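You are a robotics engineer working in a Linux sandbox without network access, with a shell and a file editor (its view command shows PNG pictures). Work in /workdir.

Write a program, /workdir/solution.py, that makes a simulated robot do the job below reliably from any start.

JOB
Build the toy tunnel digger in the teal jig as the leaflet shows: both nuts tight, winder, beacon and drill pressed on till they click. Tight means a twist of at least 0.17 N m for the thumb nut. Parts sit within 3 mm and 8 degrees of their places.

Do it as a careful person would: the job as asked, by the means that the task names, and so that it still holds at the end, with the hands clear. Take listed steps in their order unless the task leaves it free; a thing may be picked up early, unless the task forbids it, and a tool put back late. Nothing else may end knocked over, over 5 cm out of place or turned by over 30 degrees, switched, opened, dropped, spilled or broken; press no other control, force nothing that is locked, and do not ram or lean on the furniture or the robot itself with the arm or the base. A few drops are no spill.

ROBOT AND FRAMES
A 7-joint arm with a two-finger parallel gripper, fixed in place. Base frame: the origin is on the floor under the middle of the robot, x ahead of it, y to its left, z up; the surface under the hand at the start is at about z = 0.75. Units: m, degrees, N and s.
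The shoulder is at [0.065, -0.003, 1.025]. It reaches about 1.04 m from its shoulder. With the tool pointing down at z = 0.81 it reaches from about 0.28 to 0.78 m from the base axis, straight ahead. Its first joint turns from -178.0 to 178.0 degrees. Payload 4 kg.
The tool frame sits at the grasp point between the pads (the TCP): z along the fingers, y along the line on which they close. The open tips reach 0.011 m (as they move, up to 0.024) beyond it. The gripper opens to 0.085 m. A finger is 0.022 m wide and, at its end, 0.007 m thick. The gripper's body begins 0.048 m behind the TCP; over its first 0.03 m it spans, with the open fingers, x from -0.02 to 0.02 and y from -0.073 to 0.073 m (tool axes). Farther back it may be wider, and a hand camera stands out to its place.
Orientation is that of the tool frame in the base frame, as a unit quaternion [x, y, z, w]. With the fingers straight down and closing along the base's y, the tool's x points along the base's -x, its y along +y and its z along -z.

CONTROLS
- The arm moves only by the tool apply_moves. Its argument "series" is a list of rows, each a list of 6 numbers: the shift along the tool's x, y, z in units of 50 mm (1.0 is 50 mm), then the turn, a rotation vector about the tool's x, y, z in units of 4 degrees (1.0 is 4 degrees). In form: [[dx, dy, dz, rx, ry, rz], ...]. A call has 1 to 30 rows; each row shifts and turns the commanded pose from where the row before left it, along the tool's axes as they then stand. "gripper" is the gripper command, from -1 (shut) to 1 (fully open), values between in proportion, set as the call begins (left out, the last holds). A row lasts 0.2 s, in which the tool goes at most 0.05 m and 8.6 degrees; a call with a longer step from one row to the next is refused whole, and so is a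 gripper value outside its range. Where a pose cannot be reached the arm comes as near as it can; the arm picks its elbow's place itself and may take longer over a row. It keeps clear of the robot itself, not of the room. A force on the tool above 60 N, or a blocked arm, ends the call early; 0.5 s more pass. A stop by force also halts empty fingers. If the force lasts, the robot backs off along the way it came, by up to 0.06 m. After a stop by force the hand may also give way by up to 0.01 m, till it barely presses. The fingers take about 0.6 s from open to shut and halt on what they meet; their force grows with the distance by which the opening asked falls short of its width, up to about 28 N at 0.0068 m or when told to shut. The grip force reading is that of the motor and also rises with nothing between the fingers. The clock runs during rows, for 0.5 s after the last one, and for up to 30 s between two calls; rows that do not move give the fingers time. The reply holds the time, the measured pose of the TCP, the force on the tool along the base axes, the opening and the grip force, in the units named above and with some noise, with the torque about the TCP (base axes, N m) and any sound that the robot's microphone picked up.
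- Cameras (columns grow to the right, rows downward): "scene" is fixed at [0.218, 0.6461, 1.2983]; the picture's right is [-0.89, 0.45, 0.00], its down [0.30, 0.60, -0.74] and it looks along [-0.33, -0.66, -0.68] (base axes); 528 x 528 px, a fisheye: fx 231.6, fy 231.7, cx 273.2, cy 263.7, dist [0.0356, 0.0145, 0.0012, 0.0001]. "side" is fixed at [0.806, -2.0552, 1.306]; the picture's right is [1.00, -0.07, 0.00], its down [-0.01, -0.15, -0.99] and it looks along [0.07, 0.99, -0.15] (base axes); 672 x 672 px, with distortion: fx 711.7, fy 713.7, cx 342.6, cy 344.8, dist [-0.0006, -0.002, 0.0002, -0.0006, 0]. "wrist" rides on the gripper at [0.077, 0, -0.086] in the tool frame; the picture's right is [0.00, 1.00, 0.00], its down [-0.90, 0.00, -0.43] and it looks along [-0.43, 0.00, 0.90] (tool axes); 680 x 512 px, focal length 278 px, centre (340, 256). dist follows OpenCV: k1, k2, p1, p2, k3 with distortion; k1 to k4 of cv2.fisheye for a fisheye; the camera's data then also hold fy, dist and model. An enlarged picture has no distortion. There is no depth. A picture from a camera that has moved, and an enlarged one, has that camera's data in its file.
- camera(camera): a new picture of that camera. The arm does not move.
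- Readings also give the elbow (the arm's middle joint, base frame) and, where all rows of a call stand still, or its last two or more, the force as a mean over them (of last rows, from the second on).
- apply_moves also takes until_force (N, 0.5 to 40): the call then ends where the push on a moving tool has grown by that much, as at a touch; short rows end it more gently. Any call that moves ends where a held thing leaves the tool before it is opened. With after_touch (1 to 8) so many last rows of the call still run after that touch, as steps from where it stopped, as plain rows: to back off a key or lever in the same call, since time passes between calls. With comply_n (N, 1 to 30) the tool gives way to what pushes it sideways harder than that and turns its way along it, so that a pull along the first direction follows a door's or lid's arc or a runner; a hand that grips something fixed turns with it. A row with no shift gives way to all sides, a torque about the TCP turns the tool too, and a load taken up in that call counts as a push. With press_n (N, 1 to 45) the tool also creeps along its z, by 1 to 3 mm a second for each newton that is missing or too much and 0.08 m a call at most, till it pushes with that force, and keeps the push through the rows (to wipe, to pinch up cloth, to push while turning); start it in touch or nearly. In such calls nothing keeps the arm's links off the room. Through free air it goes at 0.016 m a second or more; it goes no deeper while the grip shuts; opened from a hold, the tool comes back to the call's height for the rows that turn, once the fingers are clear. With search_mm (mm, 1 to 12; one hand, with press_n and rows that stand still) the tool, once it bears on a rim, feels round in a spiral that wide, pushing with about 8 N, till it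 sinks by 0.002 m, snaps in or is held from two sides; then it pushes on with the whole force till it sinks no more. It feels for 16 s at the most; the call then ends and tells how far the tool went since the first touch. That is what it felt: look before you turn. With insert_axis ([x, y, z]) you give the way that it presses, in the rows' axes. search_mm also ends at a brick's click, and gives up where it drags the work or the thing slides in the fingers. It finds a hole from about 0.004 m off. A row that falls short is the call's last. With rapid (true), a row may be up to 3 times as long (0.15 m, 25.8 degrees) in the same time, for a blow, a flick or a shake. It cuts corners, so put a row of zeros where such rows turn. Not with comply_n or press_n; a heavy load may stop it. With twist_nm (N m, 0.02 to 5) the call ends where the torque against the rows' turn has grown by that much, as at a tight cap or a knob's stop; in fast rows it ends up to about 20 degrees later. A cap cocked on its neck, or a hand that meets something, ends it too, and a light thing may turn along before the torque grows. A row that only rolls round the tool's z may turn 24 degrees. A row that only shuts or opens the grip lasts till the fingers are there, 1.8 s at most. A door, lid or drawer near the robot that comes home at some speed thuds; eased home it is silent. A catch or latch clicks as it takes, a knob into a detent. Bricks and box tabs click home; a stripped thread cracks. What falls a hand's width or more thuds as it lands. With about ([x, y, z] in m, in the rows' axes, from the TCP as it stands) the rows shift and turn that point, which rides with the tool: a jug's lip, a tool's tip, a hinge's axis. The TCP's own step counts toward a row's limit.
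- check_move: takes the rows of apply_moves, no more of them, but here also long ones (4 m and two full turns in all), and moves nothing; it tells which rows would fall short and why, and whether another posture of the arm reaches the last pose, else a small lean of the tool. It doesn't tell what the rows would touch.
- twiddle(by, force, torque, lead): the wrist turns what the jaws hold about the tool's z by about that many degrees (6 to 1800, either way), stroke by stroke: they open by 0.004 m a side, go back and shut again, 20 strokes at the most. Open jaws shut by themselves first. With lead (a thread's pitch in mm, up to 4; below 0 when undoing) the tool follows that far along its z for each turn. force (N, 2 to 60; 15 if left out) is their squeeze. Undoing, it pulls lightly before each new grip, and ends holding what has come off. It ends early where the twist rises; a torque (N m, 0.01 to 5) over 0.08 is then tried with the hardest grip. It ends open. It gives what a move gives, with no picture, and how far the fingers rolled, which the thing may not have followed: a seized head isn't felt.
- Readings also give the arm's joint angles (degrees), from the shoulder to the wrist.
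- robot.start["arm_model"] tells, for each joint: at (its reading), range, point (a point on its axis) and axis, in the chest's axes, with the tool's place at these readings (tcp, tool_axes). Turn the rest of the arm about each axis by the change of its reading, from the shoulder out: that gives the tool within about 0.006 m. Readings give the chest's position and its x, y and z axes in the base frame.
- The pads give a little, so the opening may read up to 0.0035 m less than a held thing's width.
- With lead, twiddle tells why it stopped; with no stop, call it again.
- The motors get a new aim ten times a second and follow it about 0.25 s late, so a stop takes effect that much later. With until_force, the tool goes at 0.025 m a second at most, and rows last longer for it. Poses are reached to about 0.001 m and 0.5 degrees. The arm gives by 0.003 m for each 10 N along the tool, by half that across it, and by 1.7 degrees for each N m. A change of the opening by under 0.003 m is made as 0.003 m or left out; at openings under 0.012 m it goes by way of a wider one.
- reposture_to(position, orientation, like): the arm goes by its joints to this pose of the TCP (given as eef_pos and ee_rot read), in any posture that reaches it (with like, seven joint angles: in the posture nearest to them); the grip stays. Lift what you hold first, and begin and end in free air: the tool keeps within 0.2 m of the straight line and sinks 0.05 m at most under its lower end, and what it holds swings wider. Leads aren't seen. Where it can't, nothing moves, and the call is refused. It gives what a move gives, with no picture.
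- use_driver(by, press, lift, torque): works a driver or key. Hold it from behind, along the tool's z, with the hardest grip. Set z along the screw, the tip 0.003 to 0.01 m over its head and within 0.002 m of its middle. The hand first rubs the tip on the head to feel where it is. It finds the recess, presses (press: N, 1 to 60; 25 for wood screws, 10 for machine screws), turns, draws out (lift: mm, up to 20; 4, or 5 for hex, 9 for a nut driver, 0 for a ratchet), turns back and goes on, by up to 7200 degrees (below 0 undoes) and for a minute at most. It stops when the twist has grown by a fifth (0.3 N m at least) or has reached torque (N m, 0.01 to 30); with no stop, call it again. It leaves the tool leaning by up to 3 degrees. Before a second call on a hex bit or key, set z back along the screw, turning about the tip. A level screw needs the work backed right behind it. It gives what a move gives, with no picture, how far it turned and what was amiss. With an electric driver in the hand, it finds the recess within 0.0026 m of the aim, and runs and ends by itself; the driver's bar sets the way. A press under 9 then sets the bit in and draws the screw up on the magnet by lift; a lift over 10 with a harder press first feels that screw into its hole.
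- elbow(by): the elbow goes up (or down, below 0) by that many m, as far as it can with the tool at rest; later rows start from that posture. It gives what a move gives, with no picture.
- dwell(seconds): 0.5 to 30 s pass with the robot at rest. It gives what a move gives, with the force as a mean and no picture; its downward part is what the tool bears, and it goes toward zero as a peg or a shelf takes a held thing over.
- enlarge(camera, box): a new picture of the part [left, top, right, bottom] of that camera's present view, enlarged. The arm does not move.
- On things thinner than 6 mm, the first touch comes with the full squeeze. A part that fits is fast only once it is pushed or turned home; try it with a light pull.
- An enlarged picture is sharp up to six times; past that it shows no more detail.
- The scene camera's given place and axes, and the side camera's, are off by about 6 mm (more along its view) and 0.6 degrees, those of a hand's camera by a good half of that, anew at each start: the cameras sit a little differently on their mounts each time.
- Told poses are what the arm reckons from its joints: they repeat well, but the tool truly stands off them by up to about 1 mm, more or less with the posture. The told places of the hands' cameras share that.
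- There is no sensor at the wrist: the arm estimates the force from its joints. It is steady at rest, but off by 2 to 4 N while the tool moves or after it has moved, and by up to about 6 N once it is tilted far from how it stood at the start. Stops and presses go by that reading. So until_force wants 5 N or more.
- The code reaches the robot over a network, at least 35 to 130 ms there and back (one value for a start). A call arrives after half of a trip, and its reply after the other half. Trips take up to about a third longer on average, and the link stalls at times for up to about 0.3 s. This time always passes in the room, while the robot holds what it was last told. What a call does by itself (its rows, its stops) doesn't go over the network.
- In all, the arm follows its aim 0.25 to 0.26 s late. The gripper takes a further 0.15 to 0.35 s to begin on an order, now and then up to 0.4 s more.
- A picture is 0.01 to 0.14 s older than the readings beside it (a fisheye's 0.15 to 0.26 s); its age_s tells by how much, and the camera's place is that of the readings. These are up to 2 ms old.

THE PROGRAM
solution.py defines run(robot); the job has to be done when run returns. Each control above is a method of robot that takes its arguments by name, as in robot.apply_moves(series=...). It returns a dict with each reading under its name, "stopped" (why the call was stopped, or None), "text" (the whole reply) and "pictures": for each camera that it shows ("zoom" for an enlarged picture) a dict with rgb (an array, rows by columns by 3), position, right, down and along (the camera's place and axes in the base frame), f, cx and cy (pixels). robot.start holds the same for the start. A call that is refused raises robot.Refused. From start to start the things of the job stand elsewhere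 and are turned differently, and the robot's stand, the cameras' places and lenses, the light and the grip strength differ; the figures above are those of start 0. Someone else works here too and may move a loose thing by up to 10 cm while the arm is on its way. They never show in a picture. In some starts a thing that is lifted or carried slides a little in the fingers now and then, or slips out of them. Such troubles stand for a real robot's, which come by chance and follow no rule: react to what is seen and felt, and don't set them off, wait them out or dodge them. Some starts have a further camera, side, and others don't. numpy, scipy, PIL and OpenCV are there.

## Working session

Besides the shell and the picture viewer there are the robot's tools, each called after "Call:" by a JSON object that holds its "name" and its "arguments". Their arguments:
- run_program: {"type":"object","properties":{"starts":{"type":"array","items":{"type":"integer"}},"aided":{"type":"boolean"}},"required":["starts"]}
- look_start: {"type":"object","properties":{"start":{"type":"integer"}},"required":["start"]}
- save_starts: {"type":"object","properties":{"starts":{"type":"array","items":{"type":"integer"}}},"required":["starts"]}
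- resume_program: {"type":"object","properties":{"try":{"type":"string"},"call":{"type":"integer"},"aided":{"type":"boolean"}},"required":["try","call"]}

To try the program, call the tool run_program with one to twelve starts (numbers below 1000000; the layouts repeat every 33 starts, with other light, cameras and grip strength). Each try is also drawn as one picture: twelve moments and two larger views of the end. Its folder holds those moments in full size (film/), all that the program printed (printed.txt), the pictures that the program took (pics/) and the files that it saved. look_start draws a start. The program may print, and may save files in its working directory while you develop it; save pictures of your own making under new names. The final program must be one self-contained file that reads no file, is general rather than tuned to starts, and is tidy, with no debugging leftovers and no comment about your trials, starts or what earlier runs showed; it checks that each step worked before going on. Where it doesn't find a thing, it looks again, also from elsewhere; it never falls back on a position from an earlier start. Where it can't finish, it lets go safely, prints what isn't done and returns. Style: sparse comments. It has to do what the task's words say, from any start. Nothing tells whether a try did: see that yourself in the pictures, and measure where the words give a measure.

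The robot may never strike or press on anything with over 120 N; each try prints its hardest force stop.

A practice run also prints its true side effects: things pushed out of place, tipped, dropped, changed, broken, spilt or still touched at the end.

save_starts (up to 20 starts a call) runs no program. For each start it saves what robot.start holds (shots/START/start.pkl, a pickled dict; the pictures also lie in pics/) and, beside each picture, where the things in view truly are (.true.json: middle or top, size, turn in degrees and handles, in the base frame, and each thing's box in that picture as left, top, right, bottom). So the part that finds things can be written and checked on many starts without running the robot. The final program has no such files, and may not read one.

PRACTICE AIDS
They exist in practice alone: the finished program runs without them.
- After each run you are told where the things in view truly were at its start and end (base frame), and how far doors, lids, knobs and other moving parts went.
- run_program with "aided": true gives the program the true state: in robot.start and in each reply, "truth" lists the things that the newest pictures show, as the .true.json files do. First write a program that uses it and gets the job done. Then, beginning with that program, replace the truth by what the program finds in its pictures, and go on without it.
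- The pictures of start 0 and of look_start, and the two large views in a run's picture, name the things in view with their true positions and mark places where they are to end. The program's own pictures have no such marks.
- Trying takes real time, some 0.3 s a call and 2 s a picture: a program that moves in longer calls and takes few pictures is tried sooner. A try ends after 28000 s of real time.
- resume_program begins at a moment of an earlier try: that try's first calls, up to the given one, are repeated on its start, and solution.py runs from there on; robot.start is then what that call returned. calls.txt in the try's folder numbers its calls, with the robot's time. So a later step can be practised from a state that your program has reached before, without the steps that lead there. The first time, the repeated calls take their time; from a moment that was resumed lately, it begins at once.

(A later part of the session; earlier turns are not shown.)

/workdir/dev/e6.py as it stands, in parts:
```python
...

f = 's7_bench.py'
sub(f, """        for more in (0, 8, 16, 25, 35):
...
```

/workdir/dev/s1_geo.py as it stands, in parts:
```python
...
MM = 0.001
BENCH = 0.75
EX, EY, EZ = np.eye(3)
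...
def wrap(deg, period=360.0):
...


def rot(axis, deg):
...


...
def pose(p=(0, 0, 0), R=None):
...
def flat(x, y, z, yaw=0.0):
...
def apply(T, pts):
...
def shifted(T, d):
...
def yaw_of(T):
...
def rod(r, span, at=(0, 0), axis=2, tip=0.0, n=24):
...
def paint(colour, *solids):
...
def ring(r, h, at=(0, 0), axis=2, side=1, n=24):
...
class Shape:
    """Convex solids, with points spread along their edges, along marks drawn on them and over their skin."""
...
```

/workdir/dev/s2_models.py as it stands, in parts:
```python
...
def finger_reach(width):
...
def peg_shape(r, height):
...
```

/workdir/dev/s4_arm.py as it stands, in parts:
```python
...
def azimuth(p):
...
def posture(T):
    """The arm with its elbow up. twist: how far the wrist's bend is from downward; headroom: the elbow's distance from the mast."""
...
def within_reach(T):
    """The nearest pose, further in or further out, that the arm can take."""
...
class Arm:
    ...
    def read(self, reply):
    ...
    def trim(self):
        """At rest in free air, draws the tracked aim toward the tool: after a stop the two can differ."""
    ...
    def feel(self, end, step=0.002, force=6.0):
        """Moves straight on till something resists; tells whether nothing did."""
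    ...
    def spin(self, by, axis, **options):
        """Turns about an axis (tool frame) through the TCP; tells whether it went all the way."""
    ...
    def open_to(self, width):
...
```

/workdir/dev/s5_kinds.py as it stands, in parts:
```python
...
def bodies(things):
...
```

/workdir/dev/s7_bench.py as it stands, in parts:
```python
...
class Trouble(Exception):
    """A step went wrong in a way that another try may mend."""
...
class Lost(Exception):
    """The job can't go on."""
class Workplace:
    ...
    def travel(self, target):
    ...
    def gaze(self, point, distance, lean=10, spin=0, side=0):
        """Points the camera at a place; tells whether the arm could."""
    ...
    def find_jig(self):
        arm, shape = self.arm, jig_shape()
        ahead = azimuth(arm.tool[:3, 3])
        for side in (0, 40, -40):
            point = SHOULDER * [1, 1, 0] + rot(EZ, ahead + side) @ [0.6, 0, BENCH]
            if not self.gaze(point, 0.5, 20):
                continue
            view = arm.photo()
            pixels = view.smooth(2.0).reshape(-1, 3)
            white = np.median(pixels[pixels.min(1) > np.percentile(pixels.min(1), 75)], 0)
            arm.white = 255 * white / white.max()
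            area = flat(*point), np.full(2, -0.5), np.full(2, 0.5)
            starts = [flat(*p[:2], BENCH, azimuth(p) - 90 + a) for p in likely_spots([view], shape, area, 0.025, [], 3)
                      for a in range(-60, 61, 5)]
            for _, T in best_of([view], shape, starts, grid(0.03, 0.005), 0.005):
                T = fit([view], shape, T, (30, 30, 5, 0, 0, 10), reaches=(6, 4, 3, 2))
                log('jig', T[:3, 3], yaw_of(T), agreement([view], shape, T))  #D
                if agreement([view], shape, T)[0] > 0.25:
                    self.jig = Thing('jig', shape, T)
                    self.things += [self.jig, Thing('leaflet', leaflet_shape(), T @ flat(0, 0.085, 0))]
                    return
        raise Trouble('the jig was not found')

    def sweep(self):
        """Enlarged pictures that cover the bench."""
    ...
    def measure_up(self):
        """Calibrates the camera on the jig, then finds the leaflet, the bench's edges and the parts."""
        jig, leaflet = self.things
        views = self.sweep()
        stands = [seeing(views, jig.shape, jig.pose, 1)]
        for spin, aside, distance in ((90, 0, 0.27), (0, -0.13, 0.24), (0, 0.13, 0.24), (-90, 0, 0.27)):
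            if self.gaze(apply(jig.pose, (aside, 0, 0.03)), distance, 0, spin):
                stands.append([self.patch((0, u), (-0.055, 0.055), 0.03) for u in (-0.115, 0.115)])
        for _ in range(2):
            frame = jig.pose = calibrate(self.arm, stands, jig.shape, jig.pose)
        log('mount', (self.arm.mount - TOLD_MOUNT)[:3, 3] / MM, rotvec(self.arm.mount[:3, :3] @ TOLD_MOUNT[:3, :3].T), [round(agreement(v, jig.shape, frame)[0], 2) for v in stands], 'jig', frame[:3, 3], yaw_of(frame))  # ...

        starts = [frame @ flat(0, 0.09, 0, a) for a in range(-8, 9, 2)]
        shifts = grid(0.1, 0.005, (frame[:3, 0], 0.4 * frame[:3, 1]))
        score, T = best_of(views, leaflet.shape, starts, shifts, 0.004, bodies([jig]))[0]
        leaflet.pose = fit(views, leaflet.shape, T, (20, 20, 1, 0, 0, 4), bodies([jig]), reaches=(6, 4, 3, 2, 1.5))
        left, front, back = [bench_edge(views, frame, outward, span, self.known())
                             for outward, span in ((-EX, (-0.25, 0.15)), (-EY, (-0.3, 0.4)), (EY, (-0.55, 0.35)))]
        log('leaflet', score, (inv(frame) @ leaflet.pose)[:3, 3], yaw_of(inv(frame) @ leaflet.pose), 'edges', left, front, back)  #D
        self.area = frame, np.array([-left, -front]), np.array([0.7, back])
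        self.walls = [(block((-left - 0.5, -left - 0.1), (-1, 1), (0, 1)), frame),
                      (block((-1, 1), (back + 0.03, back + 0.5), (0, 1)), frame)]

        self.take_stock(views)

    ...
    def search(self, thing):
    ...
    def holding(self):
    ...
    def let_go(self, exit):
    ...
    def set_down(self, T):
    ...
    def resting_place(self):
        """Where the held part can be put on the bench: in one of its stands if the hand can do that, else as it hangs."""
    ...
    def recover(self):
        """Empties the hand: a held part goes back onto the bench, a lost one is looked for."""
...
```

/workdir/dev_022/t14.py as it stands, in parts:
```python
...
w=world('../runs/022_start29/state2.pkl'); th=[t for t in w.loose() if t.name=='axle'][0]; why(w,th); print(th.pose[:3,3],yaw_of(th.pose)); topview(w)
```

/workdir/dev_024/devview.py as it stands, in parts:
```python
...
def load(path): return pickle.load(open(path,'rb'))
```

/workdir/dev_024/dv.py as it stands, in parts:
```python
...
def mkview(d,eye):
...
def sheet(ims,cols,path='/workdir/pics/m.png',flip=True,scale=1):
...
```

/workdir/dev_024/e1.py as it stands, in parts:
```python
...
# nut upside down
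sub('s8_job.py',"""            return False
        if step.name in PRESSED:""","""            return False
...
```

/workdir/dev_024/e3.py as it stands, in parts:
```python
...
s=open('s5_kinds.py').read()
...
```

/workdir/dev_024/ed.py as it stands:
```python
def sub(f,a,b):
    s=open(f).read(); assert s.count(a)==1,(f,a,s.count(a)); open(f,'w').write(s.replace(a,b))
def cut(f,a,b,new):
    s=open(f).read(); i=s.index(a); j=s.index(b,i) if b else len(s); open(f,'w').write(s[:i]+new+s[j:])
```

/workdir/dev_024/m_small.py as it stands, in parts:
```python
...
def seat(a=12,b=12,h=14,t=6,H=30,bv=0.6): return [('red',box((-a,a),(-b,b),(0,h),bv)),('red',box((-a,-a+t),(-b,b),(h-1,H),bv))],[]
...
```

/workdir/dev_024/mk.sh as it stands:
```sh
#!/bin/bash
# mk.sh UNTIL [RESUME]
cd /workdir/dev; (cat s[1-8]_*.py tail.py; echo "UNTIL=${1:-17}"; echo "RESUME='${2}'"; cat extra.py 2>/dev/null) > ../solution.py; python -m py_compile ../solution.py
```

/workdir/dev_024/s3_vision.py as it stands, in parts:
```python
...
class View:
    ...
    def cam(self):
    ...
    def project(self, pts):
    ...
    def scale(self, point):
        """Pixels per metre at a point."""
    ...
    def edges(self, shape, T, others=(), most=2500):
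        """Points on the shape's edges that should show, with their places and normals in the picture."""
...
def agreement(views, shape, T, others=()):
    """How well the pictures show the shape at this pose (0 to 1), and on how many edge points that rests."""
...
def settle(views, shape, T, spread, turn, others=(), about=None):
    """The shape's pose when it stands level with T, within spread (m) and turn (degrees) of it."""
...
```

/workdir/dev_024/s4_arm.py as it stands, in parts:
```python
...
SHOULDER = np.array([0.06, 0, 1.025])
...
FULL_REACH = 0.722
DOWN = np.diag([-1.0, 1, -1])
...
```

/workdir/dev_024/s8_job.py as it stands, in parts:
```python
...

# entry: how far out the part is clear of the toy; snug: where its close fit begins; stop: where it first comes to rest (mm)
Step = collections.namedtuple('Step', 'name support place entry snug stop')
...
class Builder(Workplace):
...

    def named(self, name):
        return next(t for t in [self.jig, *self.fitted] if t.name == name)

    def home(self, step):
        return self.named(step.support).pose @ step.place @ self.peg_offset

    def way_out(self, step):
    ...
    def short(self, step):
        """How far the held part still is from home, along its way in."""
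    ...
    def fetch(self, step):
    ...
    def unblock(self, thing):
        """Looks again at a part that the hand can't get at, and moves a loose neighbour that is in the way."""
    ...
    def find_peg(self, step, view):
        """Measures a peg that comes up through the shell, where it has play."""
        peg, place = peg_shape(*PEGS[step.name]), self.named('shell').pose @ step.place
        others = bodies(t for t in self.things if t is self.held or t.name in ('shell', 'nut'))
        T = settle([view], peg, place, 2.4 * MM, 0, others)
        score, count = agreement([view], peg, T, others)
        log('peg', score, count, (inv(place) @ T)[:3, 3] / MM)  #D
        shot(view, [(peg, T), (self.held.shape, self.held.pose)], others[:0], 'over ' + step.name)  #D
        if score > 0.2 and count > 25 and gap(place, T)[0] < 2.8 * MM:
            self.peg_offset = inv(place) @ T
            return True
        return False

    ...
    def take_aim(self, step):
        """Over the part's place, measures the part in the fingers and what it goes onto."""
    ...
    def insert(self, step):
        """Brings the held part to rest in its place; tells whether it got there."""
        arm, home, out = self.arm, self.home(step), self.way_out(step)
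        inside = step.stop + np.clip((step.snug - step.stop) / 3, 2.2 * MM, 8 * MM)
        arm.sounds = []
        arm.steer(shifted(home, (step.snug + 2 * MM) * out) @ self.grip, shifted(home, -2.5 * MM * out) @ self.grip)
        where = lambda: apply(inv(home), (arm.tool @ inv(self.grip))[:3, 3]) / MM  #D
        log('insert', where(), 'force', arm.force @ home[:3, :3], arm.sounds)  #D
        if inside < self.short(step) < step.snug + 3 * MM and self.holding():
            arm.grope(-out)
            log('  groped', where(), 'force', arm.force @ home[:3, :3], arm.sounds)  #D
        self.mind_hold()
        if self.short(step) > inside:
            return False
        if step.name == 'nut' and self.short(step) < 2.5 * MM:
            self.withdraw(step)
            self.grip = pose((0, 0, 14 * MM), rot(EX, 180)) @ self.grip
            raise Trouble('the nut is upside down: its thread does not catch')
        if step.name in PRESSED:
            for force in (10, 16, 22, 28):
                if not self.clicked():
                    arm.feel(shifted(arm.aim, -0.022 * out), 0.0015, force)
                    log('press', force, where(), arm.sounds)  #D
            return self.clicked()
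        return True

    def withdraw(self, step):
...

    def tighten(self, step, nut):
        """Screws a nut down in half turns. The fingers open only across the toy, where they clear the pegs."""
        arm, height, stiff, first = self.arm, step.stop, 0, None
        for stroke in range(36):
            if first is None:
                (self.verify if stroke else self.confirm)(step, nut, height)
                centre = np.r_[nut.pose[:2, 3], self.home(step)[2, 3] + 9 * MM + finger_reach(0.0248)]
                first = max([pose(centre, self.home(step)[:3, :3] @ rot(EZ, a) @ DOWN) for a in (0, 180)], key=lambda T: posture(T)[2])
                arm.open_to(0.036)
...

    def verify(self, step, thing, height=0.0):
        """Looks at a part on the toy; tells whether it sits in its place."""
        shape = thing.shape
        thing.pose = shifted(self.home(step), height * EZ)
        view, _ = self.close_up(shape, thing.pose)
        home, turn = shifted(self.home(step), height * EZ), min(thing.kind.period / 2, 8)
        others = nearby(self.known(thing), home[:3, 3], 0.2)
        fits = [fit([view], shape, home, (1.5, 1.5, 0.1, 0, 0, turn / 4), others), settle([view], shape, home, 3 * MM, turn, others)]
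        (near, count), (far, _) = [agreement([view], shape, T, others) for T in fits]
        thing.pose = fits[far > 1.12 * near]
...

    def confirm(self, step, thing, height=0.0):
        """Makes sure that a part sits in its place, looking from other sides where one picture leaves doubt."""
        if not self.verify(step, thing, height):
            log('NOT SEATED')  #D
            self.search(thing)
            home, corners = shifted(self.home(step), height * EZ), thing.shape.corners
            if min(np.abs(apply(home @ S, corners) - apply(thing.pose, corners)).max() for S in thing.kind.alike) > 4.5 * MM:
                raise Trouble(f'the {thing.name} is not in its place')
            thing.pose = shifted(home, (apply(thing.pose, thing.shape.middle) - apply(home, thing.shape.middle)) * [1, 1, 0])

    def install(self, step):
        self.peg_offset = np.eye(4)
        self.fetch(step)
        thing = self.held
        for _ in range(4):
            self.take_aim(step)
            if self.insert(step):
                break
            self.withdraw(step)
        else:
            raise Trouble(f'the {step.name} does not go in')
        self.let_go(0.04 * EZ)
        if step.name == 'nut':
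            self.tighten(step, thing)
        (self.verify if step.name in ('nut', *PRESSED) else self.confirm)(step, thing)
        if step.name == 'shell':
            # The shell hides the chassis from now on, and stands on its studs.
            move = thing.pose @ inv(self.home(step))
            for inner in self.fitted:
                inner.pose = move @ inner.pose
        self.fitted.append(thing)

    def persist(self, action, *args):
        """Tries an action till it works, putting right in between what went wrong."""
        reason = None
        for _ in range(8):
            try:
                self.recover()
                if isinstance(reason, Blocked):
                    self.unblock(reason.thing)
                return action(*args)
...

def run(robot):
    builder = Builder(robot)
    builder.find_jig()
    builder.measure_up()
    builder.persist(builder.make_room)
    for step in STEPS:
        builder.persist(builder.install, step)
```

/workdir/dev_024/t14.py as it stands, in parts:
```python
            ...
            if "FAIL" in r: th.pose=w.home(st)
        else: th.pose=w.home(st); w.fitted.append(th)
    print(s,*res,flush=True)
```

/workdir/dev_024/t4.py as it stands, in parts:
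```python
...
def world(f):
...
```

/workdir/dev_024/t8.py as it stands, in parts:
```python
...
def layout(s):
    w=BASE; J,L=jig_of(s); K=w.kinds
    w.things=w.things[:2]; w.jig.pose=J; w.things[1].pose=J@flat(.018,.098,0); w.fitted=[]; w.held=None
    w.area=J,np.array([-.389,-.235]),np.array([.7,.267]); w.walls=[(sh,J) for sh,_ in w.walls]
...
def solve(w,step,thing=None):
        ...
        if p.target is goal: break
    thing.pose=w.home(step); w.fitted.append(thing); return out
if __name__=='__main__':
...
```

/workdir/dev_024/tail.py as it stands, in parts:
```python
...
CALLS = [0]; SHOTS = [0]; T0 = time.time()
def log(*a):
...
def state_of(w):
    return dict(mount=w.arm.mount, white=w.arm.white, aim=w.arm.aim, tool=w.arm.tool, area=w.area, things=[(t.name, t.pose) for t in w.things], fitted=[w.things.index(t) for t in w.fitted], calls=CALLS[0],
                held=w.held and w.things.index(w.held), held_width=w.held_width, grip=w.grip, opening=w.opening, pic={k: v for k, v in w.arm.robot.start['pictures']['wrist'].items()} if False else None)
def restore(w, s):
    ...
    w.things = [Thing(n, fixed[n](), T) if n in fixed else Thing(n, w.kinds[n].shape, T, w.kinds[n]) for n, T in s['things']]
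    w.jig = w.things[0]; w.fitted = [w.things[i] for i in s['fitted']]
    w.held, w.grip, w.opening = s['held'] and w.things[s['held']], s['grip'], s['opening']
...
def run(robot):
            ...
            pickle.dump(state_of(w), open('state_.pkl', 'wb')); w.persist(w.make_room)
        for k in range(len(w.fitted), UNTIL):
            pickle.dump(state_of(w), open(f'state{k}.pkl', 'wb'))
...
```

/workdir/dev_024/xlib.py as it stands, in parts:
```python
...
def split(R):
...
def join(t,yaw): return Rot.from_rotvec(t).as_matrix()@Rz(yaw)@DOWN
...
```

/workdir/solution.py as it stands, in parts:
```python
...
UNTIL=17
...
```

```bash
cd /workdir/dev && cat > e7.py <<'EOF'
from ed import *
f='s8_job.py'
cut(f,"# entry: how far out","    def named(self, name):",'''class Step:
    """Depths in mm along the way in: where the part is clear of the toy, where its close fit begins, where it first rests."""

    def __init__(self, name, support, at, depths, yaw=0.0):
        self.name, self.support, self.place = name, support, flat(*np.array(at) * MM, yaw)
        self.entry, self.snug, self.stop = np.array(depths) * MM


STEPS = [Step('chassis', 'jig', (0, 0, 28.1), (12, 12, 0)),
         Step('axle', 'chassis', (-66, 0, 13.5), (45, 19, 0)),
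         Step('axle', 'chassis', (66, 0, 13.5), (45, 19, 0)),
         Step('motor', 'chassis', (-40, 0, 3), (27, 8, 0)),
         Step('red gear', 'chassis', (0, 0, 19.6), (50, 50, 0)),
         Step('blue gear', 'chassis', (33, 0, 19.6), (17, 17, 0), yaw=180 / 14),
         Step('shaft', 'chassis', (86, 0, 38), (11, 11, 0)),
         Step('shell', 'chassis', (0, 0, 30), (40, 27, 0)),
         Step('nut', 'shell', (0, 0, 25.4), (23, 14, 6.2)),
         Step('nut', 'shell', (-82, 0, 25.4), (23, 14, 6.2)),
         Step('winder', 'shell', (-40, 0, 26), (19, 13, 1.6)),
         Step('seat', 'shell', (56, 0, 25.4), (6, 6, 0)),
         Step('cab', 'shell', (56, 0, 25.4), (31, 6, 0)),
         Step('beacon', 'cab', (0, 0, 42), (7, 7, 1.3)),
         Step('pipe', 'shell', (19, 18.5, 25.4), (15, 15, 0)),
         Step('pipe', 'shell', (19, -18.5, 25.4), (15, 15, 0)),
         Step('drill', 'shaft', (19, 0, 0), (26, 20, 3))]
PRESSED = ('winder', 'beacon', 'drill')
PEGS = {'nut': (3, 13.6), 'winder': (2.5, 12)}
# Parts that a knock could unseat, each with the part that hides it or stands on it later.
UNSECURED = {**dict.fromkeys(('axle', 'motor', 'red gear', 'blue gear', 'shaft'), 'shell'), 'seat': 'cab', 'cab': 'beacon', 'pipe': None}


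class Builder(Workplace):
    def __init__(self, robot):
        super().__init__(robot)
        self.fitted, self.peg_offsets = {}, {}

    def remaining(self):
        return [step for step in STEPS if step not in self.fitted.values()]

''')
sub(f,"step.place @ self.peg_offset\n","step.place @ self.peg_offsets.get(step, np.eye(4))\n")
sub(f,"self.peg_offset = inv(place) @ T","self.peg_offsets[step] = inv(place) @ T")
sub(f,"""        if inside < self.short(step) < step.snug + 3 * MM and self.holding():
""","""        # Feeling round on the cab would drag it off its seat.
        if inside < self.short(step) < step.snug + 3 * MM and self.holding() and step.support != 'cab':
""")
cut(f,"    def tighten(self, step, nut):","    def verify(self",'''    def stroke(self, centre):
        """The tool's first pose and its turn for strokes on a nut: half turns, with the fingers opening across the toy where
        they clear the pegs; at the end of the arm's reach shorter ones, leaning outward."""
        first = max([pose(centre, self.jig.pose[:3, :3] @ rot(EZ, a) @ DOWN) for a in (0, 180)], key=lambda T: posture(T).roll)
        span = 180
        for lean, shorter in ((5, 110), (9, 90)):
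            if posture(shifted(first, 0.015 * EZ)).reach > FULL_REACH:
                first, span = pose(centre, rot(EZ, azimuth(centre) + shorter / 2) @ rot(EY, -lean) @ rot(EZ, 180) @ DOWN), shorter
        return first, span

    def tighten(self, step, nut):
        """Screws a nut down stroke by stroke, till several strokes in a row end early at the twist asked for."""
        arm, height, stiff, first = self.arm, step.stop, 0, None
        for count in range(60):
            if first is None:
                (self.verify if count else self.confirm)(step, nut, height)
                first, span = self.stroke(np.r_[nut.pose[:2, 3], self.home(step)[2, 3] + 9 * MM + finger_reach(0.0248)])
                down = EZ if span == 180 else -first[2, :3]
                arm.open_to(0.036)
                self.travel(within_reach(shifted(first, (height + 0.02) * EZ)))
            arm.trim()
            arm.run([shifted(first, (height + z) * EZ) for z in (0.006, 0.003, 0)])
            astride = arm.tool[2, 3] - first[2, 3] < height + 2 * MM
            if astride:
                arm.open_to(0)
            if not astride or arm.width < 0.02:
                log('MISSED NUT', count, arm.width)  #D
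                arm.open_to(0.036)
                arm.run([within_reach(shifted(arm.aim, 0.035 * EZ))], rest=2)
                first = None
                continue
            free = arm.spin(span, down, twist_nm=0.25)
            turned = wrap(yaw_of(first) - yaw_of(arm.aim) - 90) + 90
            height = max(height - turned / 360 * MM, 0)
            free or log('stroke', count, span, turned, 'h', height / MM, 'at', apply(inv(first), arm.tool[:3, 3]) / MM, 'w', arm.width / MM, 'F', arm.force, arm.reply['torque'], arm.sounds, arm.reply['stopped'])  #D
            stiff = stiff + 1 if not free and turned < 45 else 0
            arm.open_to(0.036)
            if stiff >= (3 if height < MM else 6):
                arm.run([shifted(arm.aim, 0.009 * EZ), within_reach(shifted(arm.aim, 0.035 * EZ))], rest=2)
                return
            arm.run([shifted(arm.aim, 0.009 * EZ)])
            arm.spin(-turned, down)
        raise Lost('a nut does not get tight')

''')
cut(f,"    def confirm(self","def run(robot):",'''    def confirm(self, step, thing, height=0.0):
        """Makes sure that a part sits in its place, looking from other sides where one picture leaves doubt."""
        home, corners = shifted(self.home(step), height * EZ), thing.shape.corners
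        for side in (0, 20, -20):
            if (not side or self.gaze(home[:3, 3], 0.2, 5, 0, side)) and self.verify(step, thing, height):
                return
            log('NOT SEATED', side)  #D
        self.fitted.pop(thing, None)
        self.search(thing)
        if min(np.abs(apply(home @ S, corners) - apply(thing.pose, corners)).max() for S in thing.kind.alike) > 4.5 * MM:
            raise Trouble(f'the {thing.name} is not in its place')
        thing.pose = shifted(home, (apply(thing.pose, thing.shape.middle) - apply(home, thing.shape.middle)) * [1, 1, 0])

    def review(self, point):
        """After a mishap at a point, looks at the parts on the toy that it may have unseated; those count as loose again."""
        for thing, step in list(self.fitted.items()):
            exposed = thing.name in UNSECURED and not any(t.name == UNSECURED[thing.name] for t in self.fitted)
            if exposed and np.linalg.norm((thing.pose[:3, 3] - point)[:2]) < 0.06 and self.gaze(thing.pose[:3, 3], 0.2, 0):
                log('REVIEW', thing.name)  #D
                with contextlib.suppress(Trouble):
                    self.confirm(step, thing)
                    self.fitted[thing] = step

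    def install(self):
        """Fits the first part that the toy lacks."""
        step = self.remaining()[0]
        self.fetch(step)
        thing = self.held
        for _ in range(4):
            self.take_aim(step)
            if self.insert(step):
                break
            self.withdraw(step)
        else:
            raise Trouble(f'the {step.name} does not go in')
        self.let_go(0.04 * EZ)
        if step.name == 'nut':
            self.tighten(step, thing)
        (self.verify if step.name in ('nut', *PRESSED) else self.confirm)(step, thing)
        if step.name == 'shell':
            # The shell hides the chassis from now on, and stands on its studs.
            move = thing.pose @ inv(self.home(step))
            for inner in self.fitted:
                inner.pose = move @ inner.pose
        self.fitted[thing] = step

    def persist(self, action):
        """Tries an action till it works, putting right in between what went wrong."""
        reason, mishaps = None, []
        for _ in range(8):
            try:
                self.recover()
                while mishaps:
                    self.review(mishaps.pop())
                if isinstance(reason, Blocked):
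                    self.unblock(reason.thing)
                return action()
            except Trouble as trouble:
                log('TROUBLE', trouble)  #D
                reason = trouble
                if self.held:
                    mishaps.append((self.arm.tool @ inv(self.grip))[:3, 3])
        raise Lost(reason)

    def build(self):
        self.find_jig()
        self.measure_up()
        self.persist(self.make_room)
        for _ in range(2 * len(STEPS)):
            if self.remaining():
                self.persist(self.install)

    def stand_clear(self):
        """Puts down whatever the hand still holds, and lifts the hand."""
        arm = self.arm
        with contextlib.suppress(Trouble, Lost, arm.robot.Refused):
            if self.holding():
                self.set_down(self.resting_place())
        if self.holding():
            arm.feel(shifted(arm.aim, (BENCH - arm.aim[2, 3]) * EZ), 0.005)
            self.let_go(0.04 * EZ)
        arm.feel(within_reach(shifted(arm.aim, max(BENCH + 0.25 - arm.aim[2, 3], 0.01) * EZ)), 0.005, 15)


''')
cut(f,"def run(robot):",None,'''def run(robot):
    builder = Builder(robot)
    try:
        builder.build()
    except (Lost, robot.Refused) as reason:
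        print(f'Cannot go on: {reason}.')
    finally:
        builder.stand_clear()
    left = [step.name for step in builder.remaining()]
    print(f'Not fitted: {", ".join(left)}.' if left else 'The digger is built.')
''')
f='s7_bench.py'
sub(f,"""        for side in (0, 40, -40):
            point = SHOULDER * [1, 1, 0] + rot(EZ, ahead + side) @ [0.6, 0, BENCH]
            if not self.gaze(point, 0.5, 20):
""","""        for distance, side in itertools.product((0.5, 0.38), (0, 40, -40, 20, -20)):
            point = SHOULDER * [1, 1, 0] + rot(EZ, ahead + side) @ [0.6, 0, BENCH]
            if not self.gaze(point, distance, 20):
""")
sub(f,"raise Trouble('the jig was not found')","raise Lost('the jig was not found')")
sub(f,"""        views = self.sweep()
        stands = [seeing""","""        views = self.sweep()
        if not views:
            raise Lost('the bench could not be looked over')
        stands = [seeing""")
f='tail.py'
sub(f,"w.fitted = [w.things[i] for i in s['fitted']]","w.fitted = {w.things[i]: STEPS[k] for i, k in zip(s['fitted'], s.get('steps', range(17)))}")
sub(f,"calls=CALLS[0],\n","steps=[STEPS.index(x) for x in w.fitted.values()], calls=CALLS[0],\n")
cut(f,"        for k in range(len(w.fitted), UNTIL):",None,'''        for _ in range(34):
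            k = STEPS.index(w.remaining()[0]) if w.remaining() else 17
            if not os.path.exists(f'state{k}.pkl'): pickle.dump(state_of(w), open(f'state{k}.pkl', 'wb'))
            if k >= UNTIL: break
            log('=== step', k, STEPS[k].name, 'clock', w.arm.reply['clock'], 'real', time.time() - T0)
            w.persist(w.install)
    except Exception:
        log(traceback.format_exc()); print(traceback.format_exc()[-120:])
    w.stand_clear()
    print('left', [s.name for s in w.remaining()])
''')
sub('t8.py',"w.fitted=[]","w.fitted={}"); sub('t8.py',"w.fitted.append(thing)","w.fitted[thing]=step")
sub('t14.py',"w.fitted.append(th)","w.fitted[th]=st")
EOF
python e7.py && cat dv.py && ./mk.sh 17 && (time python t8.py 0 18 29 32)
```

```text
import pickle,glob,os,sys,time
for _f in sorted(glob.glob('/workdir/dev/s[1-9]_*.py')): exec(compile(open(_f).read(),_f,'exec'))
np.set_printoptions(precision=4,suppress=True,linewidth=160)
class Eye: 
    def __init__(s,m=None,white=(255,255,255)): s.mount=TOLD_MOUNT.copy() if m is None else m; s.white=np.array(white,'f4')
def mkview(d,eye):
    v=View.__new__(View); v.tool,v.f,v.centre,v.width=d['tool'],d['f'],d['centre'],d['width']; v.rgb=d['rgb'].astype('f4'); v.size=np.array(v.rgb.shape[1::-1]); v.cache={}; v.eye=eye; return v
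def load(f,eye): return [mkview(d,eye) for d in pickle.load(open(f,'rb'))]
def draw(view,items,gamma=0.7,others=()):
    im=(255*(view.rgb/255)**gamma).astype('u1').copy()
    for i,(shape,T) in enumerate(items):
        pts,px,n=view.edges(shape,T,[o for j,o in enumerate(items) if j!=i]+list(others),most=5000)
        for p,q in zip(px,n):
            t=np.array([q[1],-q[0]])*1.0
            cv2.line(im,tuple(np.round((p-t)*16).astype(int)),tuple(np.round((p+t)*16).astype(int)),(255,0,255),1,cv2.LINE_AA,4)
    return im
def sheet(ims,cols,path='/workdir/pics/m.png',flip=True,scale=1):
    ims=[i[::-1,::-1] if flip else i for i in ims]
    while len(ims)%cols: ims.append(ims[0]*0)
    W=np.vstack([np.hstack(ims[i:i+cols]) for i in range(0,len(ims),cols)])
    if scale!=1: W=cv2.resize(W,None,fx=scale,fy=scale,interpolation=cv2.INTER_AREA)
    cv2.imwrite(path,W[...,::-1])
0 L191 r0.65 y-45 t7 chassis[10.2, 2.9]
18 L224 r0.68 y-45 t5 chassis[9.5, 3.1] shell[6.6, 2.5]
29 L211 r0.68 y-135 t4 chassis[6.4]
32 L200 r0.55 y-45 t6
real	0m23.046s
user	0m24.922s
sys	0m0.476s
```

```bash
cd /workdir/dev && cat > e8.py <<'EOF'
from ed import *
f='s8_job.py'
sub(f,"def review(self, point):","def review(self, point, reach):")
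sub(f,"[:2]) < 0.06 and self.gaze","[:2]) < reach and self.gaze")
sub(f,"self.review(mishaps.pop())","self.review(*mishaps.pop())")
sub(f,"mishaps.append((self.arm.tool @ inv(self.grip))[:3, 3])","mishaps.append((apply(self.arm.tool @ inv(self.grip), self.held.shape.middle), 0.04 + self.held.shape.radius))")
EOF
python e8.py; cat > t24.py <<'EOF'
from t4 import *
import re
for d in sorted(glob.glob('../runs/024_*')):
    L=open(d+'/log.txt').read().split('\n'); step=None; out=[]
    for i,l in enumerate(L):
        if '=== step' in l: step=int(l.split('step ')[1].split()[0])
        if ' peg ' in l and step in (8,9,10):
            f=f"{d}/v{int(l.split()[0]):04d}.pkl"; w=world(f); v=mkview(pickle.load(open(f,'rb'))['view'],w.arm)
            st=STEPS[step]; peg,place=peg_shape(*PEGS[st.name]),w.named('shell').pose@st.place
            others=bodies(t for t in w.things if t is w.held or t.name in ('shell','nut'))
            T=settle([v],peg,place,2.4*MM,0,others); s,c=agreement([v],peg,T,others)
            ins=next((m for m in L[i:] if ' insert ' in m),''); pl=next((m for m in L[i:] if ' placed ' in m),'')
            out.append(f"  {st.name} old {l.split('peg')[1]} new {s:.2f} {c} {np.round((inv(place)@T)[:2,3]/MM,1)} | {ins.split('insert')[1].split('force')[0] if ins else ''} {'GROPE' if any('groped' in m for m in L[i:i+4]) else ''}")
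    print(d[-7:]); print('\n'.join(o for o in out if 'winder' in o or 'GROPE' in o))
EOF
python t24.py; (timeout 550 python t14.py 3 28 32 18 7)
```

```text
start12

start17
  winder old  0.327 76 (-3.20 0.00 -0.00) new 0.30 78 [-3.3  0. ] |  (0.2 0.8 11.60)  
  winder old  0.272 76 (-2.20 -1.50 0.00) new 0.23 80 [-2.  -1.3] |  (0.2 0.8 11.60)  GROPE
  winder old  0.352 76 (-3.00 -0.6 0.00) new 0.31 78 [-2.6 -0.6] |  (-0.9 0.2 12.10)  
  winder old  0.301 76 (-1.50 -2.10 0.00) new 0.24 80 [-1.2 -1.9] |  (-0.9 0.2 12.10)  GROPE
start18
  nut old  0.531 70 (0.224 0.802 0.00) new 0.49 86 [0.2 0.8] |  (-0.1 0.6 13.20)  GROPE
  winder old  0.661 62 (-2.30 -0.5 -0.00) new 0.55 58 [-2.7 -0.5] |  (-0.3 -0.2 12.70)  GROPE
start21
  winder old  0.195 76 (-2.60 0.3 0.00) new 0.15 78 [-1.1  0.4] |  (0.3 0.4 1.60)  
  winder old  0.186 76 (-2.70 -0.9 0.00) new 0.18 78 [-3.  -1.1] |  (0.3 0.4 1.60)  
start24
  winder old  0.333 76 (-2.80 -1.40 -0.00) new 0.29 78 [-2.7 -1.4] |  (0.1 0.6 2.00)  
  winder old  0.25 76 (-1.30 -2.70 0.00) new 0.19 80 [ 0.8 -1.3] |  (0.1 0.6 2.00)  
start25
  winder old  0.19 48 (-2.00 1.70 -0.00) new 0.00 0 [ 2.3 -2.5] |  (-0.3 0.2 10.20)  
  winder old  0.211 76 (-2.30 -0.8 0.00) new 0.21 78 [-2.8 -1.1] |  (-0.3 0.2 10.20)  GROPE
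start27
  nut old  0.72 52 (-0.143 -0.059 0.00) new 0.78 58 [-0.1 -0.1] |  (0.3 0.3 11.90)  GROPE
  winder old  0.772 49 (2.30 -0.1 -0.00) new 0.00 14 [-0. -3.] |  (0.2 0.2 12.50)  GROPE
  winder old  0.00 9 (-0.00 -3.40 -0.00) new 0.00 0 [ 0.  -3.4] |  (-0.4 0.4 1.70)  
  winder old  0.363 76 (1.70 -1.80 0.00) new 0.28 78 [ 1.7 -1.9] |  (-0.4 0.4 1.70)  
start28

start29
  winder old  0.347 76 (-3.50 -0.00 0.00) new 0.31 78 [-3.6 -0. ] |  (-0.3 0.1 11.20)  
  winder old  0.318 76 (-2.20 -1.50 0.00) new 0.24 80 [-1.9 -1.3] |  (-0.3 0.1 11.20)  GROPE
start30
  winder old  0.372 76 (-3.00 0.4 0.00) new 0.31 78 [-2.7  0.4] |  (0.7 0.3 13.00)  
  winder old  0.374 76 (-2.10 -1.50 0.00) new 0.25 80 [-1.2 -0.9] |  (0.7 0.3 13.00)  GROPE
start32

_start5
  winder old  0.171 76 (-3.10 -0.2 0.00) new 0.14 78 [-1.7 -0.2] |  (-0.1 0.6 3.10)  
  winder old  0.146 76 (-1.60 -0.4 0.00) new 0.15 80 [-1.2 -0.1] |  (-0.1 0.6 3.10)  
3 [8.4, 3.9] 0s [8.6, 4.0] 0s [7.9, 3.5] 2s [11.7, 9.0, 4.0] 7s [13.3, 8.1, 2.9] 3s [14.3, 8.7, 3.2] 4s [15.5, 9.8, 4.2] 2s [11.6, 7.5, 2.8] 1s
28 [8.2, 3.9] 0s [8.4, 4.0] 0s [9.1, 3.6] 3s [11.6, 8.7, 4.0] 6s [13.9, 8.4, 2.9] 3s [13.4, 8.0, 2.5] 3s [13.4, 9.7, 4.2] 1s [11.8, 7.7] 1s
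32 [8.2, 3.9] 0s [8.3, 3.9] 1s [8.4, 3.5] 4s [11.9, 8.9, 4.0] 11s [16.5, 13.7, 8.4, 2.9] 6s [16.0, 13.3, 7.9, 2.5] 6s [13.5, 9.5, 4.2] 1s [12.1, 7.6, 2.8] 1s
18 [8.4, 3.9] 0s [8.5, 3.9] 0s [9.0, 3.8] 3s [12.1, 8.7, 4.0] 8s [14.5, 8.7, 3.2] 3s [14.5, 8.6] 3s [13.6, 9.7, 4.3] 1s [12.8, 7.5, 2.9] 1s
7 [8.5, 3.9] 1s [8.6, 3.9] 0s [8.3, 3.6] 3s [12.4, 8.7, 4.0] 11s [14.0, 8.4, 2.9] 5s [13.8, 8.1, 2.5] 5s [13.8, 9.6, 4.2] 1s [11.4, 7.5, 2.8] 1s
```

```bash
cd /workdir/dev && cat > t25.py <<'EOF'
from t4 import *
ims=[]
for d in ['17','18','24','27','29','30']:
    d=f'../runs/024_start{d}'
    L=open(d+'/log.txt').read().split('\n'); step=None; n=0
    for i,l in enumerate(L):
        if '=== step' in l: step=int(l.split('step ')[1].split()[0])
        if ' peg ' in l and step==10 and n<2:
            n+=1
            f=f"{d}/v{int(l.split()[0]):04d}.pkl"; w=world(f); v=mkview(pickle.load(open(f,'rb'))['view'],w.arm)
            st=STEPS[step]; peg,place=peg_shape(*PEGS[st.name]),w.named('shell').pose@st.place
            c=v.project(apply(place,(0,0,.005))); h=int(v.scale(place[:3,3])*.016); k=300/(2*h)
            im=(255*(v.rgb/255)**0.7).astype('u1')
            M=np.array([[k,0,150-k*c[0]],[0,k,150-k*c[1]]]); a=cv2.warpAffine(im,M,(300,300),flags=cv2.INTER_CUBIC); b=a.copy()
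            for p in v.edges(peg,place,[])[1]: cv2.circle(b,tuple(np.round(M@np.r_[p,1]).astype(int)),1,(255,0,255),-1)
            ims+= [a,b]
            print(d[-7:],np.round(apply(inv(place),v.cam[:3,3])/MM))
sheet(ims,6)
EOF
python t25.py
```

```text
start17 [-77.  -1. 165.]
start17 [-77. -53. 164.]
start18 [-52.  -6. 183.]
start24 [-78.  -2. 170.]
start24 [-78. -54. 169.]
start27 [ 50.   1. 179.]
start27 [ 51.   0. 180.]
start29 [-77.  -1. 160.]
start29 [-76. -51. 160.]
start30 [-75.  -1. 165.]
start30 [-74. -51. 165.]
```

View /workdir/pics/m.png

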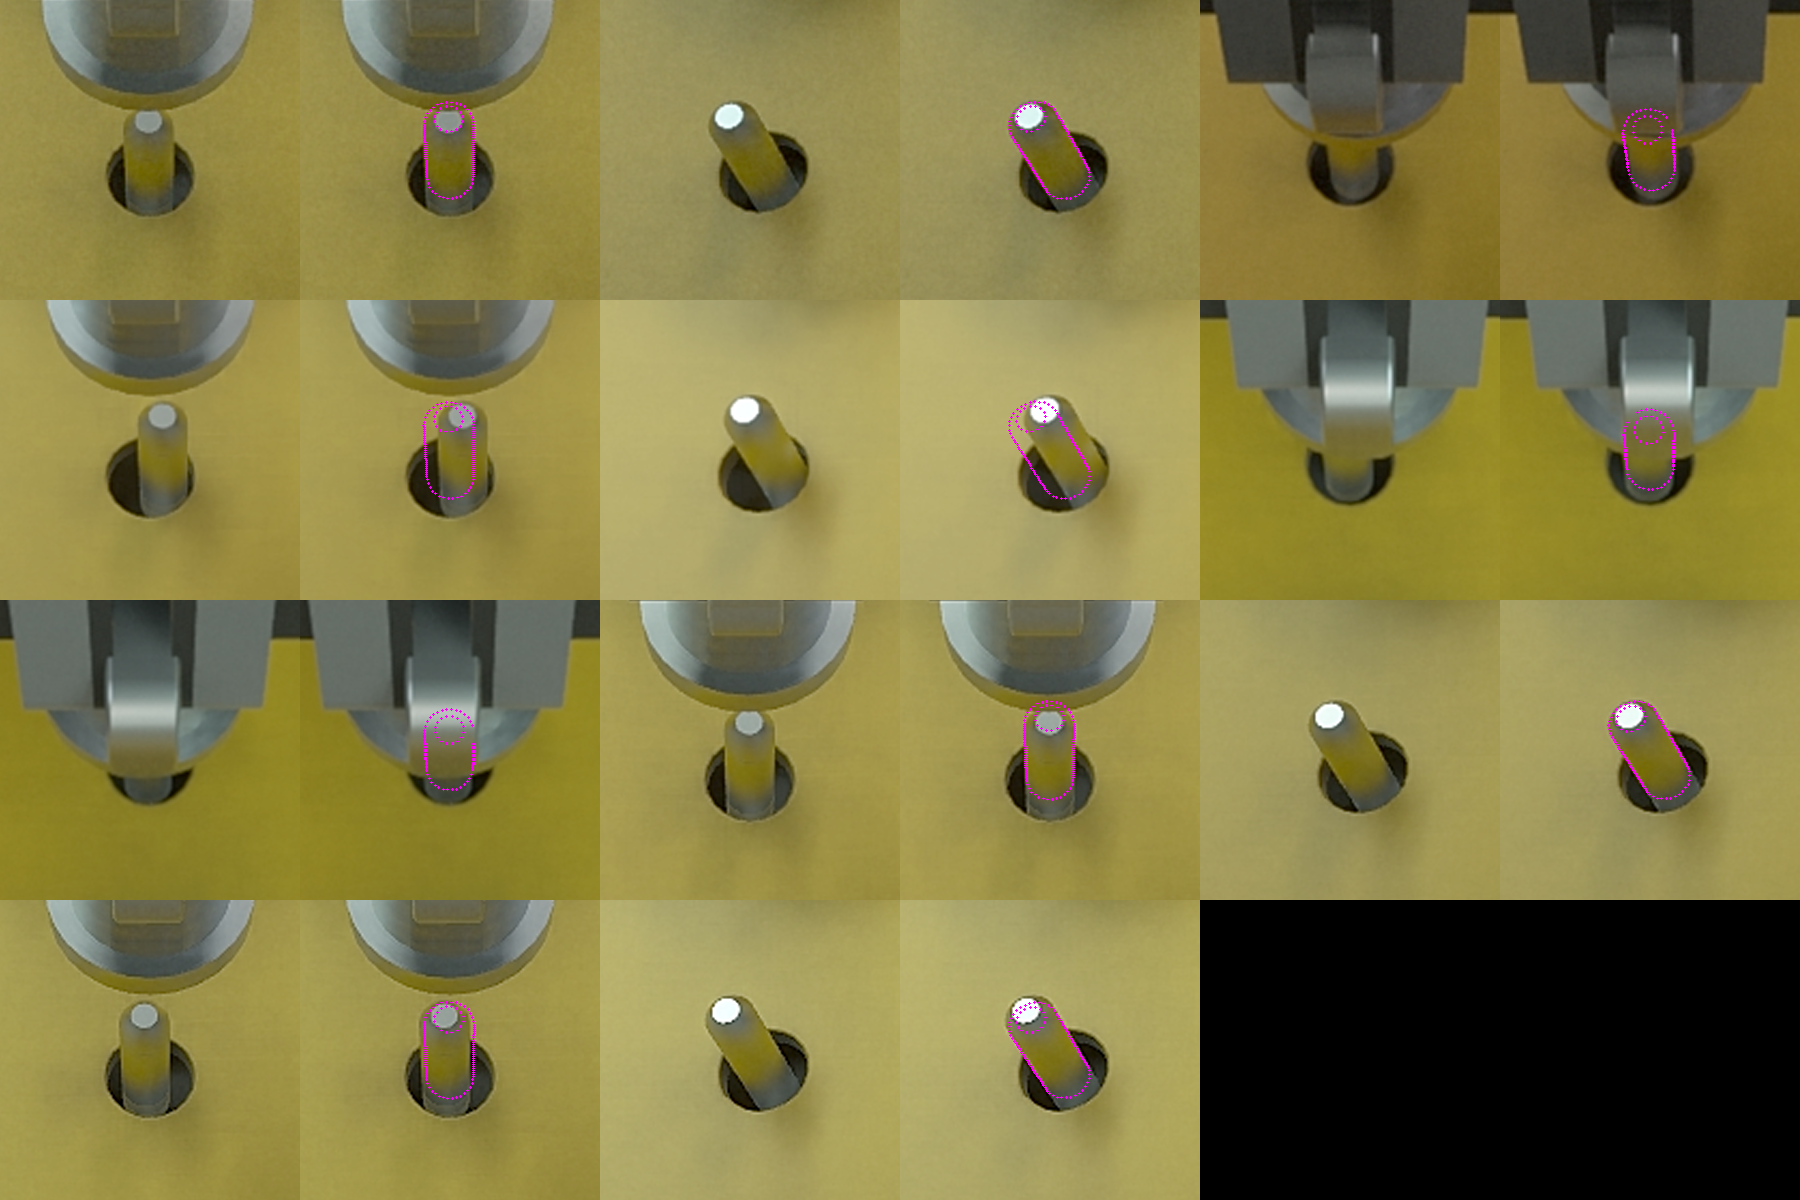

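```bash
cd /workdir/dev && cat > t24.py <<'EOF'
from t4 import *
import re
def disc(r,h): return Shape(paint('steel', rod(r,(h-0.1,h),n=16)),pitch=0.3,skin=0.5)
def tip(r,h): return Shape(paint('steel', rod(r,(h-0.42*r-0.1,h),tip=0.42*r,n=16)),[ring(0.56*r,h,n=16)],pitch=0.3,skin=0.7)
for d in sorted(glob.glob('../runs/024_*')):
    L=open(d+'/log.txt').read().split('\n'); step=None; out=[]
    for i,l in enumerate(L):
        if '=== step' in l: step=int(l.split('step ')[1].split()[0])
        if ' peg ' in l and step in (8,9,10):
            f=f"{d}/v{int(l.split()[0]):04d}.pkl"; w=world(f); v=mkview(pickle.load(open(f,'rb'))['view'],w.arm)
            st=STEPS[step]; r,h=PEGS[st.name]; place=w.named('shell').pose@st.place
            others=bodies(t for t in w.things if t is w.held or t.name in ('shell','nut')); o=''
            for peg in (peg_shape(r,h),disc(0.55*r,h),tip(r,h)):
                T=settle([v],peg,place,2.4*MM,0,others); s,c=agreement([v],peg,T,others); x,y=(inv(place)@T)[:2,3]/MM
                o+=f' | {s:.2f} {c:3d} {x:4.1f} {y:4.1f}'
            out.append(f"{d[-2:]} {step:2d}{o}")
    out and print('\n'.join(out))
EOF
python t24.py
```

```text
17  8 | 0.70  55 -3.0  0.1 | 0.00   0 -0.0 -3.4 | 0.00  15  0.0 -3.5
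17  8 | 0.67  82 -2.2 -1.4 | 0.16  50 -2.5 -1.3 | 0.42  98 -2.3 -1.3
17  9 | 0.76  66  0.4  0.3 | 0.27  50  1.4  1.2 | 0.35  68  0.3  0.1
17 10 | 0.30  78 -3.3  0.0 | 0.87  38 -0.1  0.0 | 0.30  50 -0.0  0.1
17 10 | 0.23  80 -2.0 -1.3 | 0.45  48  0.3  0.2 | 0.33  82  0.2  0.2
17 10 | 0.31  78 -2.6 -0.6 | 0.85  22  0.5 -0.5 | 0.26  34  0.7 -0.6
17 10 | 0.24  80 -1.2 -1.9 | 0.45  48  1.1 -0.3 | 0.32  82  1.0 -0.4
18  8 | 0.00   0 -0.0 -3.4 | 0.00   0 -0.0 -3.4 | 0.00   0 -0.0 -3.4
18  8 | 0.72  84  0.4 -0.0 | 0.33  46 -0.6  1.3 | 0.62  98  0.3  0.1
18  9 | 0.00   0 -0.1 -3.4 | 0.00   0 -0.1 -3.4 | 0.00   0 -0.1 -3.4
18  9 | 0.54  86  0.1  0.8 | 0.37  46 -0.9  0.8 | 0.55  98  0.5 -0.1
18  9 | 0.00   0 -0.0 -3.4 | 0.00   0 -0.0 -3.4 | 0.00   0 -0.0 -3.4
18  9 | 0.43  86  0.2  0.8 | 0.34  46 -1.1  0.3 | 0.59  98  0.4 -0.1
18  9 | 0.00   0 -0.0 -3.4 | 0.00   0 -0.0 -3.4 | 0.00   0 -0.0 -3.4
18  9 | 0.49  86  0.2  0.8 | 0.38  48 -0.2  1.4 | 0.58  98  0.4 -0.1
18 10 | 0.55  58 -2.7 -0.5 | 0.00   0  0.0 -3.4 | 0.00   0  2.1 -1.3
21  8 | 0.00   0  0.1 -3.4 | 0.00   0  0.1 -3.4 | 0.00   0  0.1 -3.4
21  8 | 0.63  48 -0.9 -0.3 | 0.37  32 -1.4  1.1 | 0.64  96 -0.9 -0.3
21  9 | 0.81  63 -0.9  0.3 | 0.75  39 -0.9  0.4 | 0.42  66 -0.9  0.4
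21 10 | 0.15  78 -1.1  0.4 | 0.85  50 -0.8  0.4 | 0.25  82 -1.0  0.4
21 10 | 0.18  78 -3.0 -1.1 | 0.56  50 -0.7  0.6 | 0.31  82 -0.8  0.5
24  8 | 0.68  71 -0.3 -0.6 | 0.69  50 -0.4 -0.6 | 0.50  82 -0.4 -0.6
24  9 | 0.70  68  0.4 -0.2 | 0.28  43  0.7 -0.0 | 0.32  70  0.4 -0.4
24 10 | 0.29  78 -2.7 -1.4 | 0.85  50  0.4 -1.4 | 0.30  76  0.3 -1.4
24 10 | 0.19  80  0.8 -1.3 | 0.89  48  1.0 -1.2 | 0.41  82  0.8 -1.4
25  8 | 0.69  64 -0.3 -0.2 | 0.73  40 -0.4 -0.2 | 0.47  69 -0.4 -0.2
25  9 | 0.78  69 -0.9  0.8 | 0.70  45 -0.8  0.9 | 0.44  75 -0.9  0.7
25 10 | 0.00   0  2.3 -2.5 | 0.00   0  2.3 -2.5 | 0.00   0  2.3 -2.5
25 10 | 0.21  78 -2.8 -1.1 | 0.48  50 -0.8  0.6 | 0.26  82 -0.9  0.6
27  8 | 0.69  63  0.1 -0.4 | 0.30  47  1.0 -1.8 | 0.18  81  1.2 -0.5
27  9 | 0.78  58 -0.1 -0.1 | 0.66  34 -0.1 -0.1 | 0.35  56 -0.2 -0.2
27  9 | 0.73  73 -0.2 -0.2 | 0.57  50 -0.1 -0.1 | 0.42  81 -0.2 -0.3
27 10 | 0.00  14 -0.0 -3.0 | 0.00   0  0.0 -3.4 | 0.00  11  0.3 -3.1
27 10 | 0.00   0  0.0 -3.4 | 0.00   0  0.0 -3.4 | 0.00   0  0.0 -3.4
27 10 | 0.28  78  1.7 -1.9 | 0.63  50 -0.2 -0.1 | 0.21  82  0.1 -0.3
29  8 | 0.74  65 -1.1 -0.6 | 0.75  41 -1.2 -0.6 | 0.50  69 -1.1 -0.7
29  9 | 0.00   0  3.4 -0.1 | 0.00   0  3.4 -0.1 | 0.00   0  3.4 -0.1
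29  9 | 0.86  92 -0.1 -0.1 | 0.40  38 -1.3  0.6 | 0.76  98 -0.1 -0.1
29 10 | 0.31  78 -3.6 -0.0 | 0.83  38 -0.4 -0.0 | 0.35  50 -0.3 -0.0
29 10 | 0.24  80 -1.9 -1.3 | 0.74  48  0.4  0.2 | 0.36  82  0.3  0.1
30  8 | 0.73  71 -0.2  0.6 | 0.72  50 -0.3  0.6 | 0.53  86 -0.4  0.6
30  9 | 0.83  62  0.1  0.6 | 0.76  38  0.1  0.7 | 0.45  60  0.1  0.5
30 10 | 0.31  78 -2.7  0.4 | 0.78  50  0.4  0.5 | 0.26  77  0.3  0.5
30 10 | 0.25  80 -1.2 -0.9 | 0.90  48  1.1  0.7 | 0.36  82  1.0  0.6
t5  8 | 0.67  78 -0.5 -0.7 | 0.62  50 -0.5 -0.6 | 0.49  95 -0.5 -0.7
t5  9 | 0.72  67 -0.9  0.1 | 0.70  44 -0.9  0.2 | 0.41  72 -0.9 -0.0
t5 10 | 0.14  78 -1.7 -0.2 | 0.84  50 -1.5 -0.2 | 0.24  82 -1.6 -0.2
t5 10 | 0.15  80 -1.2 -0.1 | 0.42  50 -1.0  0.0 | 0.29  82 -1.1 -0.0
```

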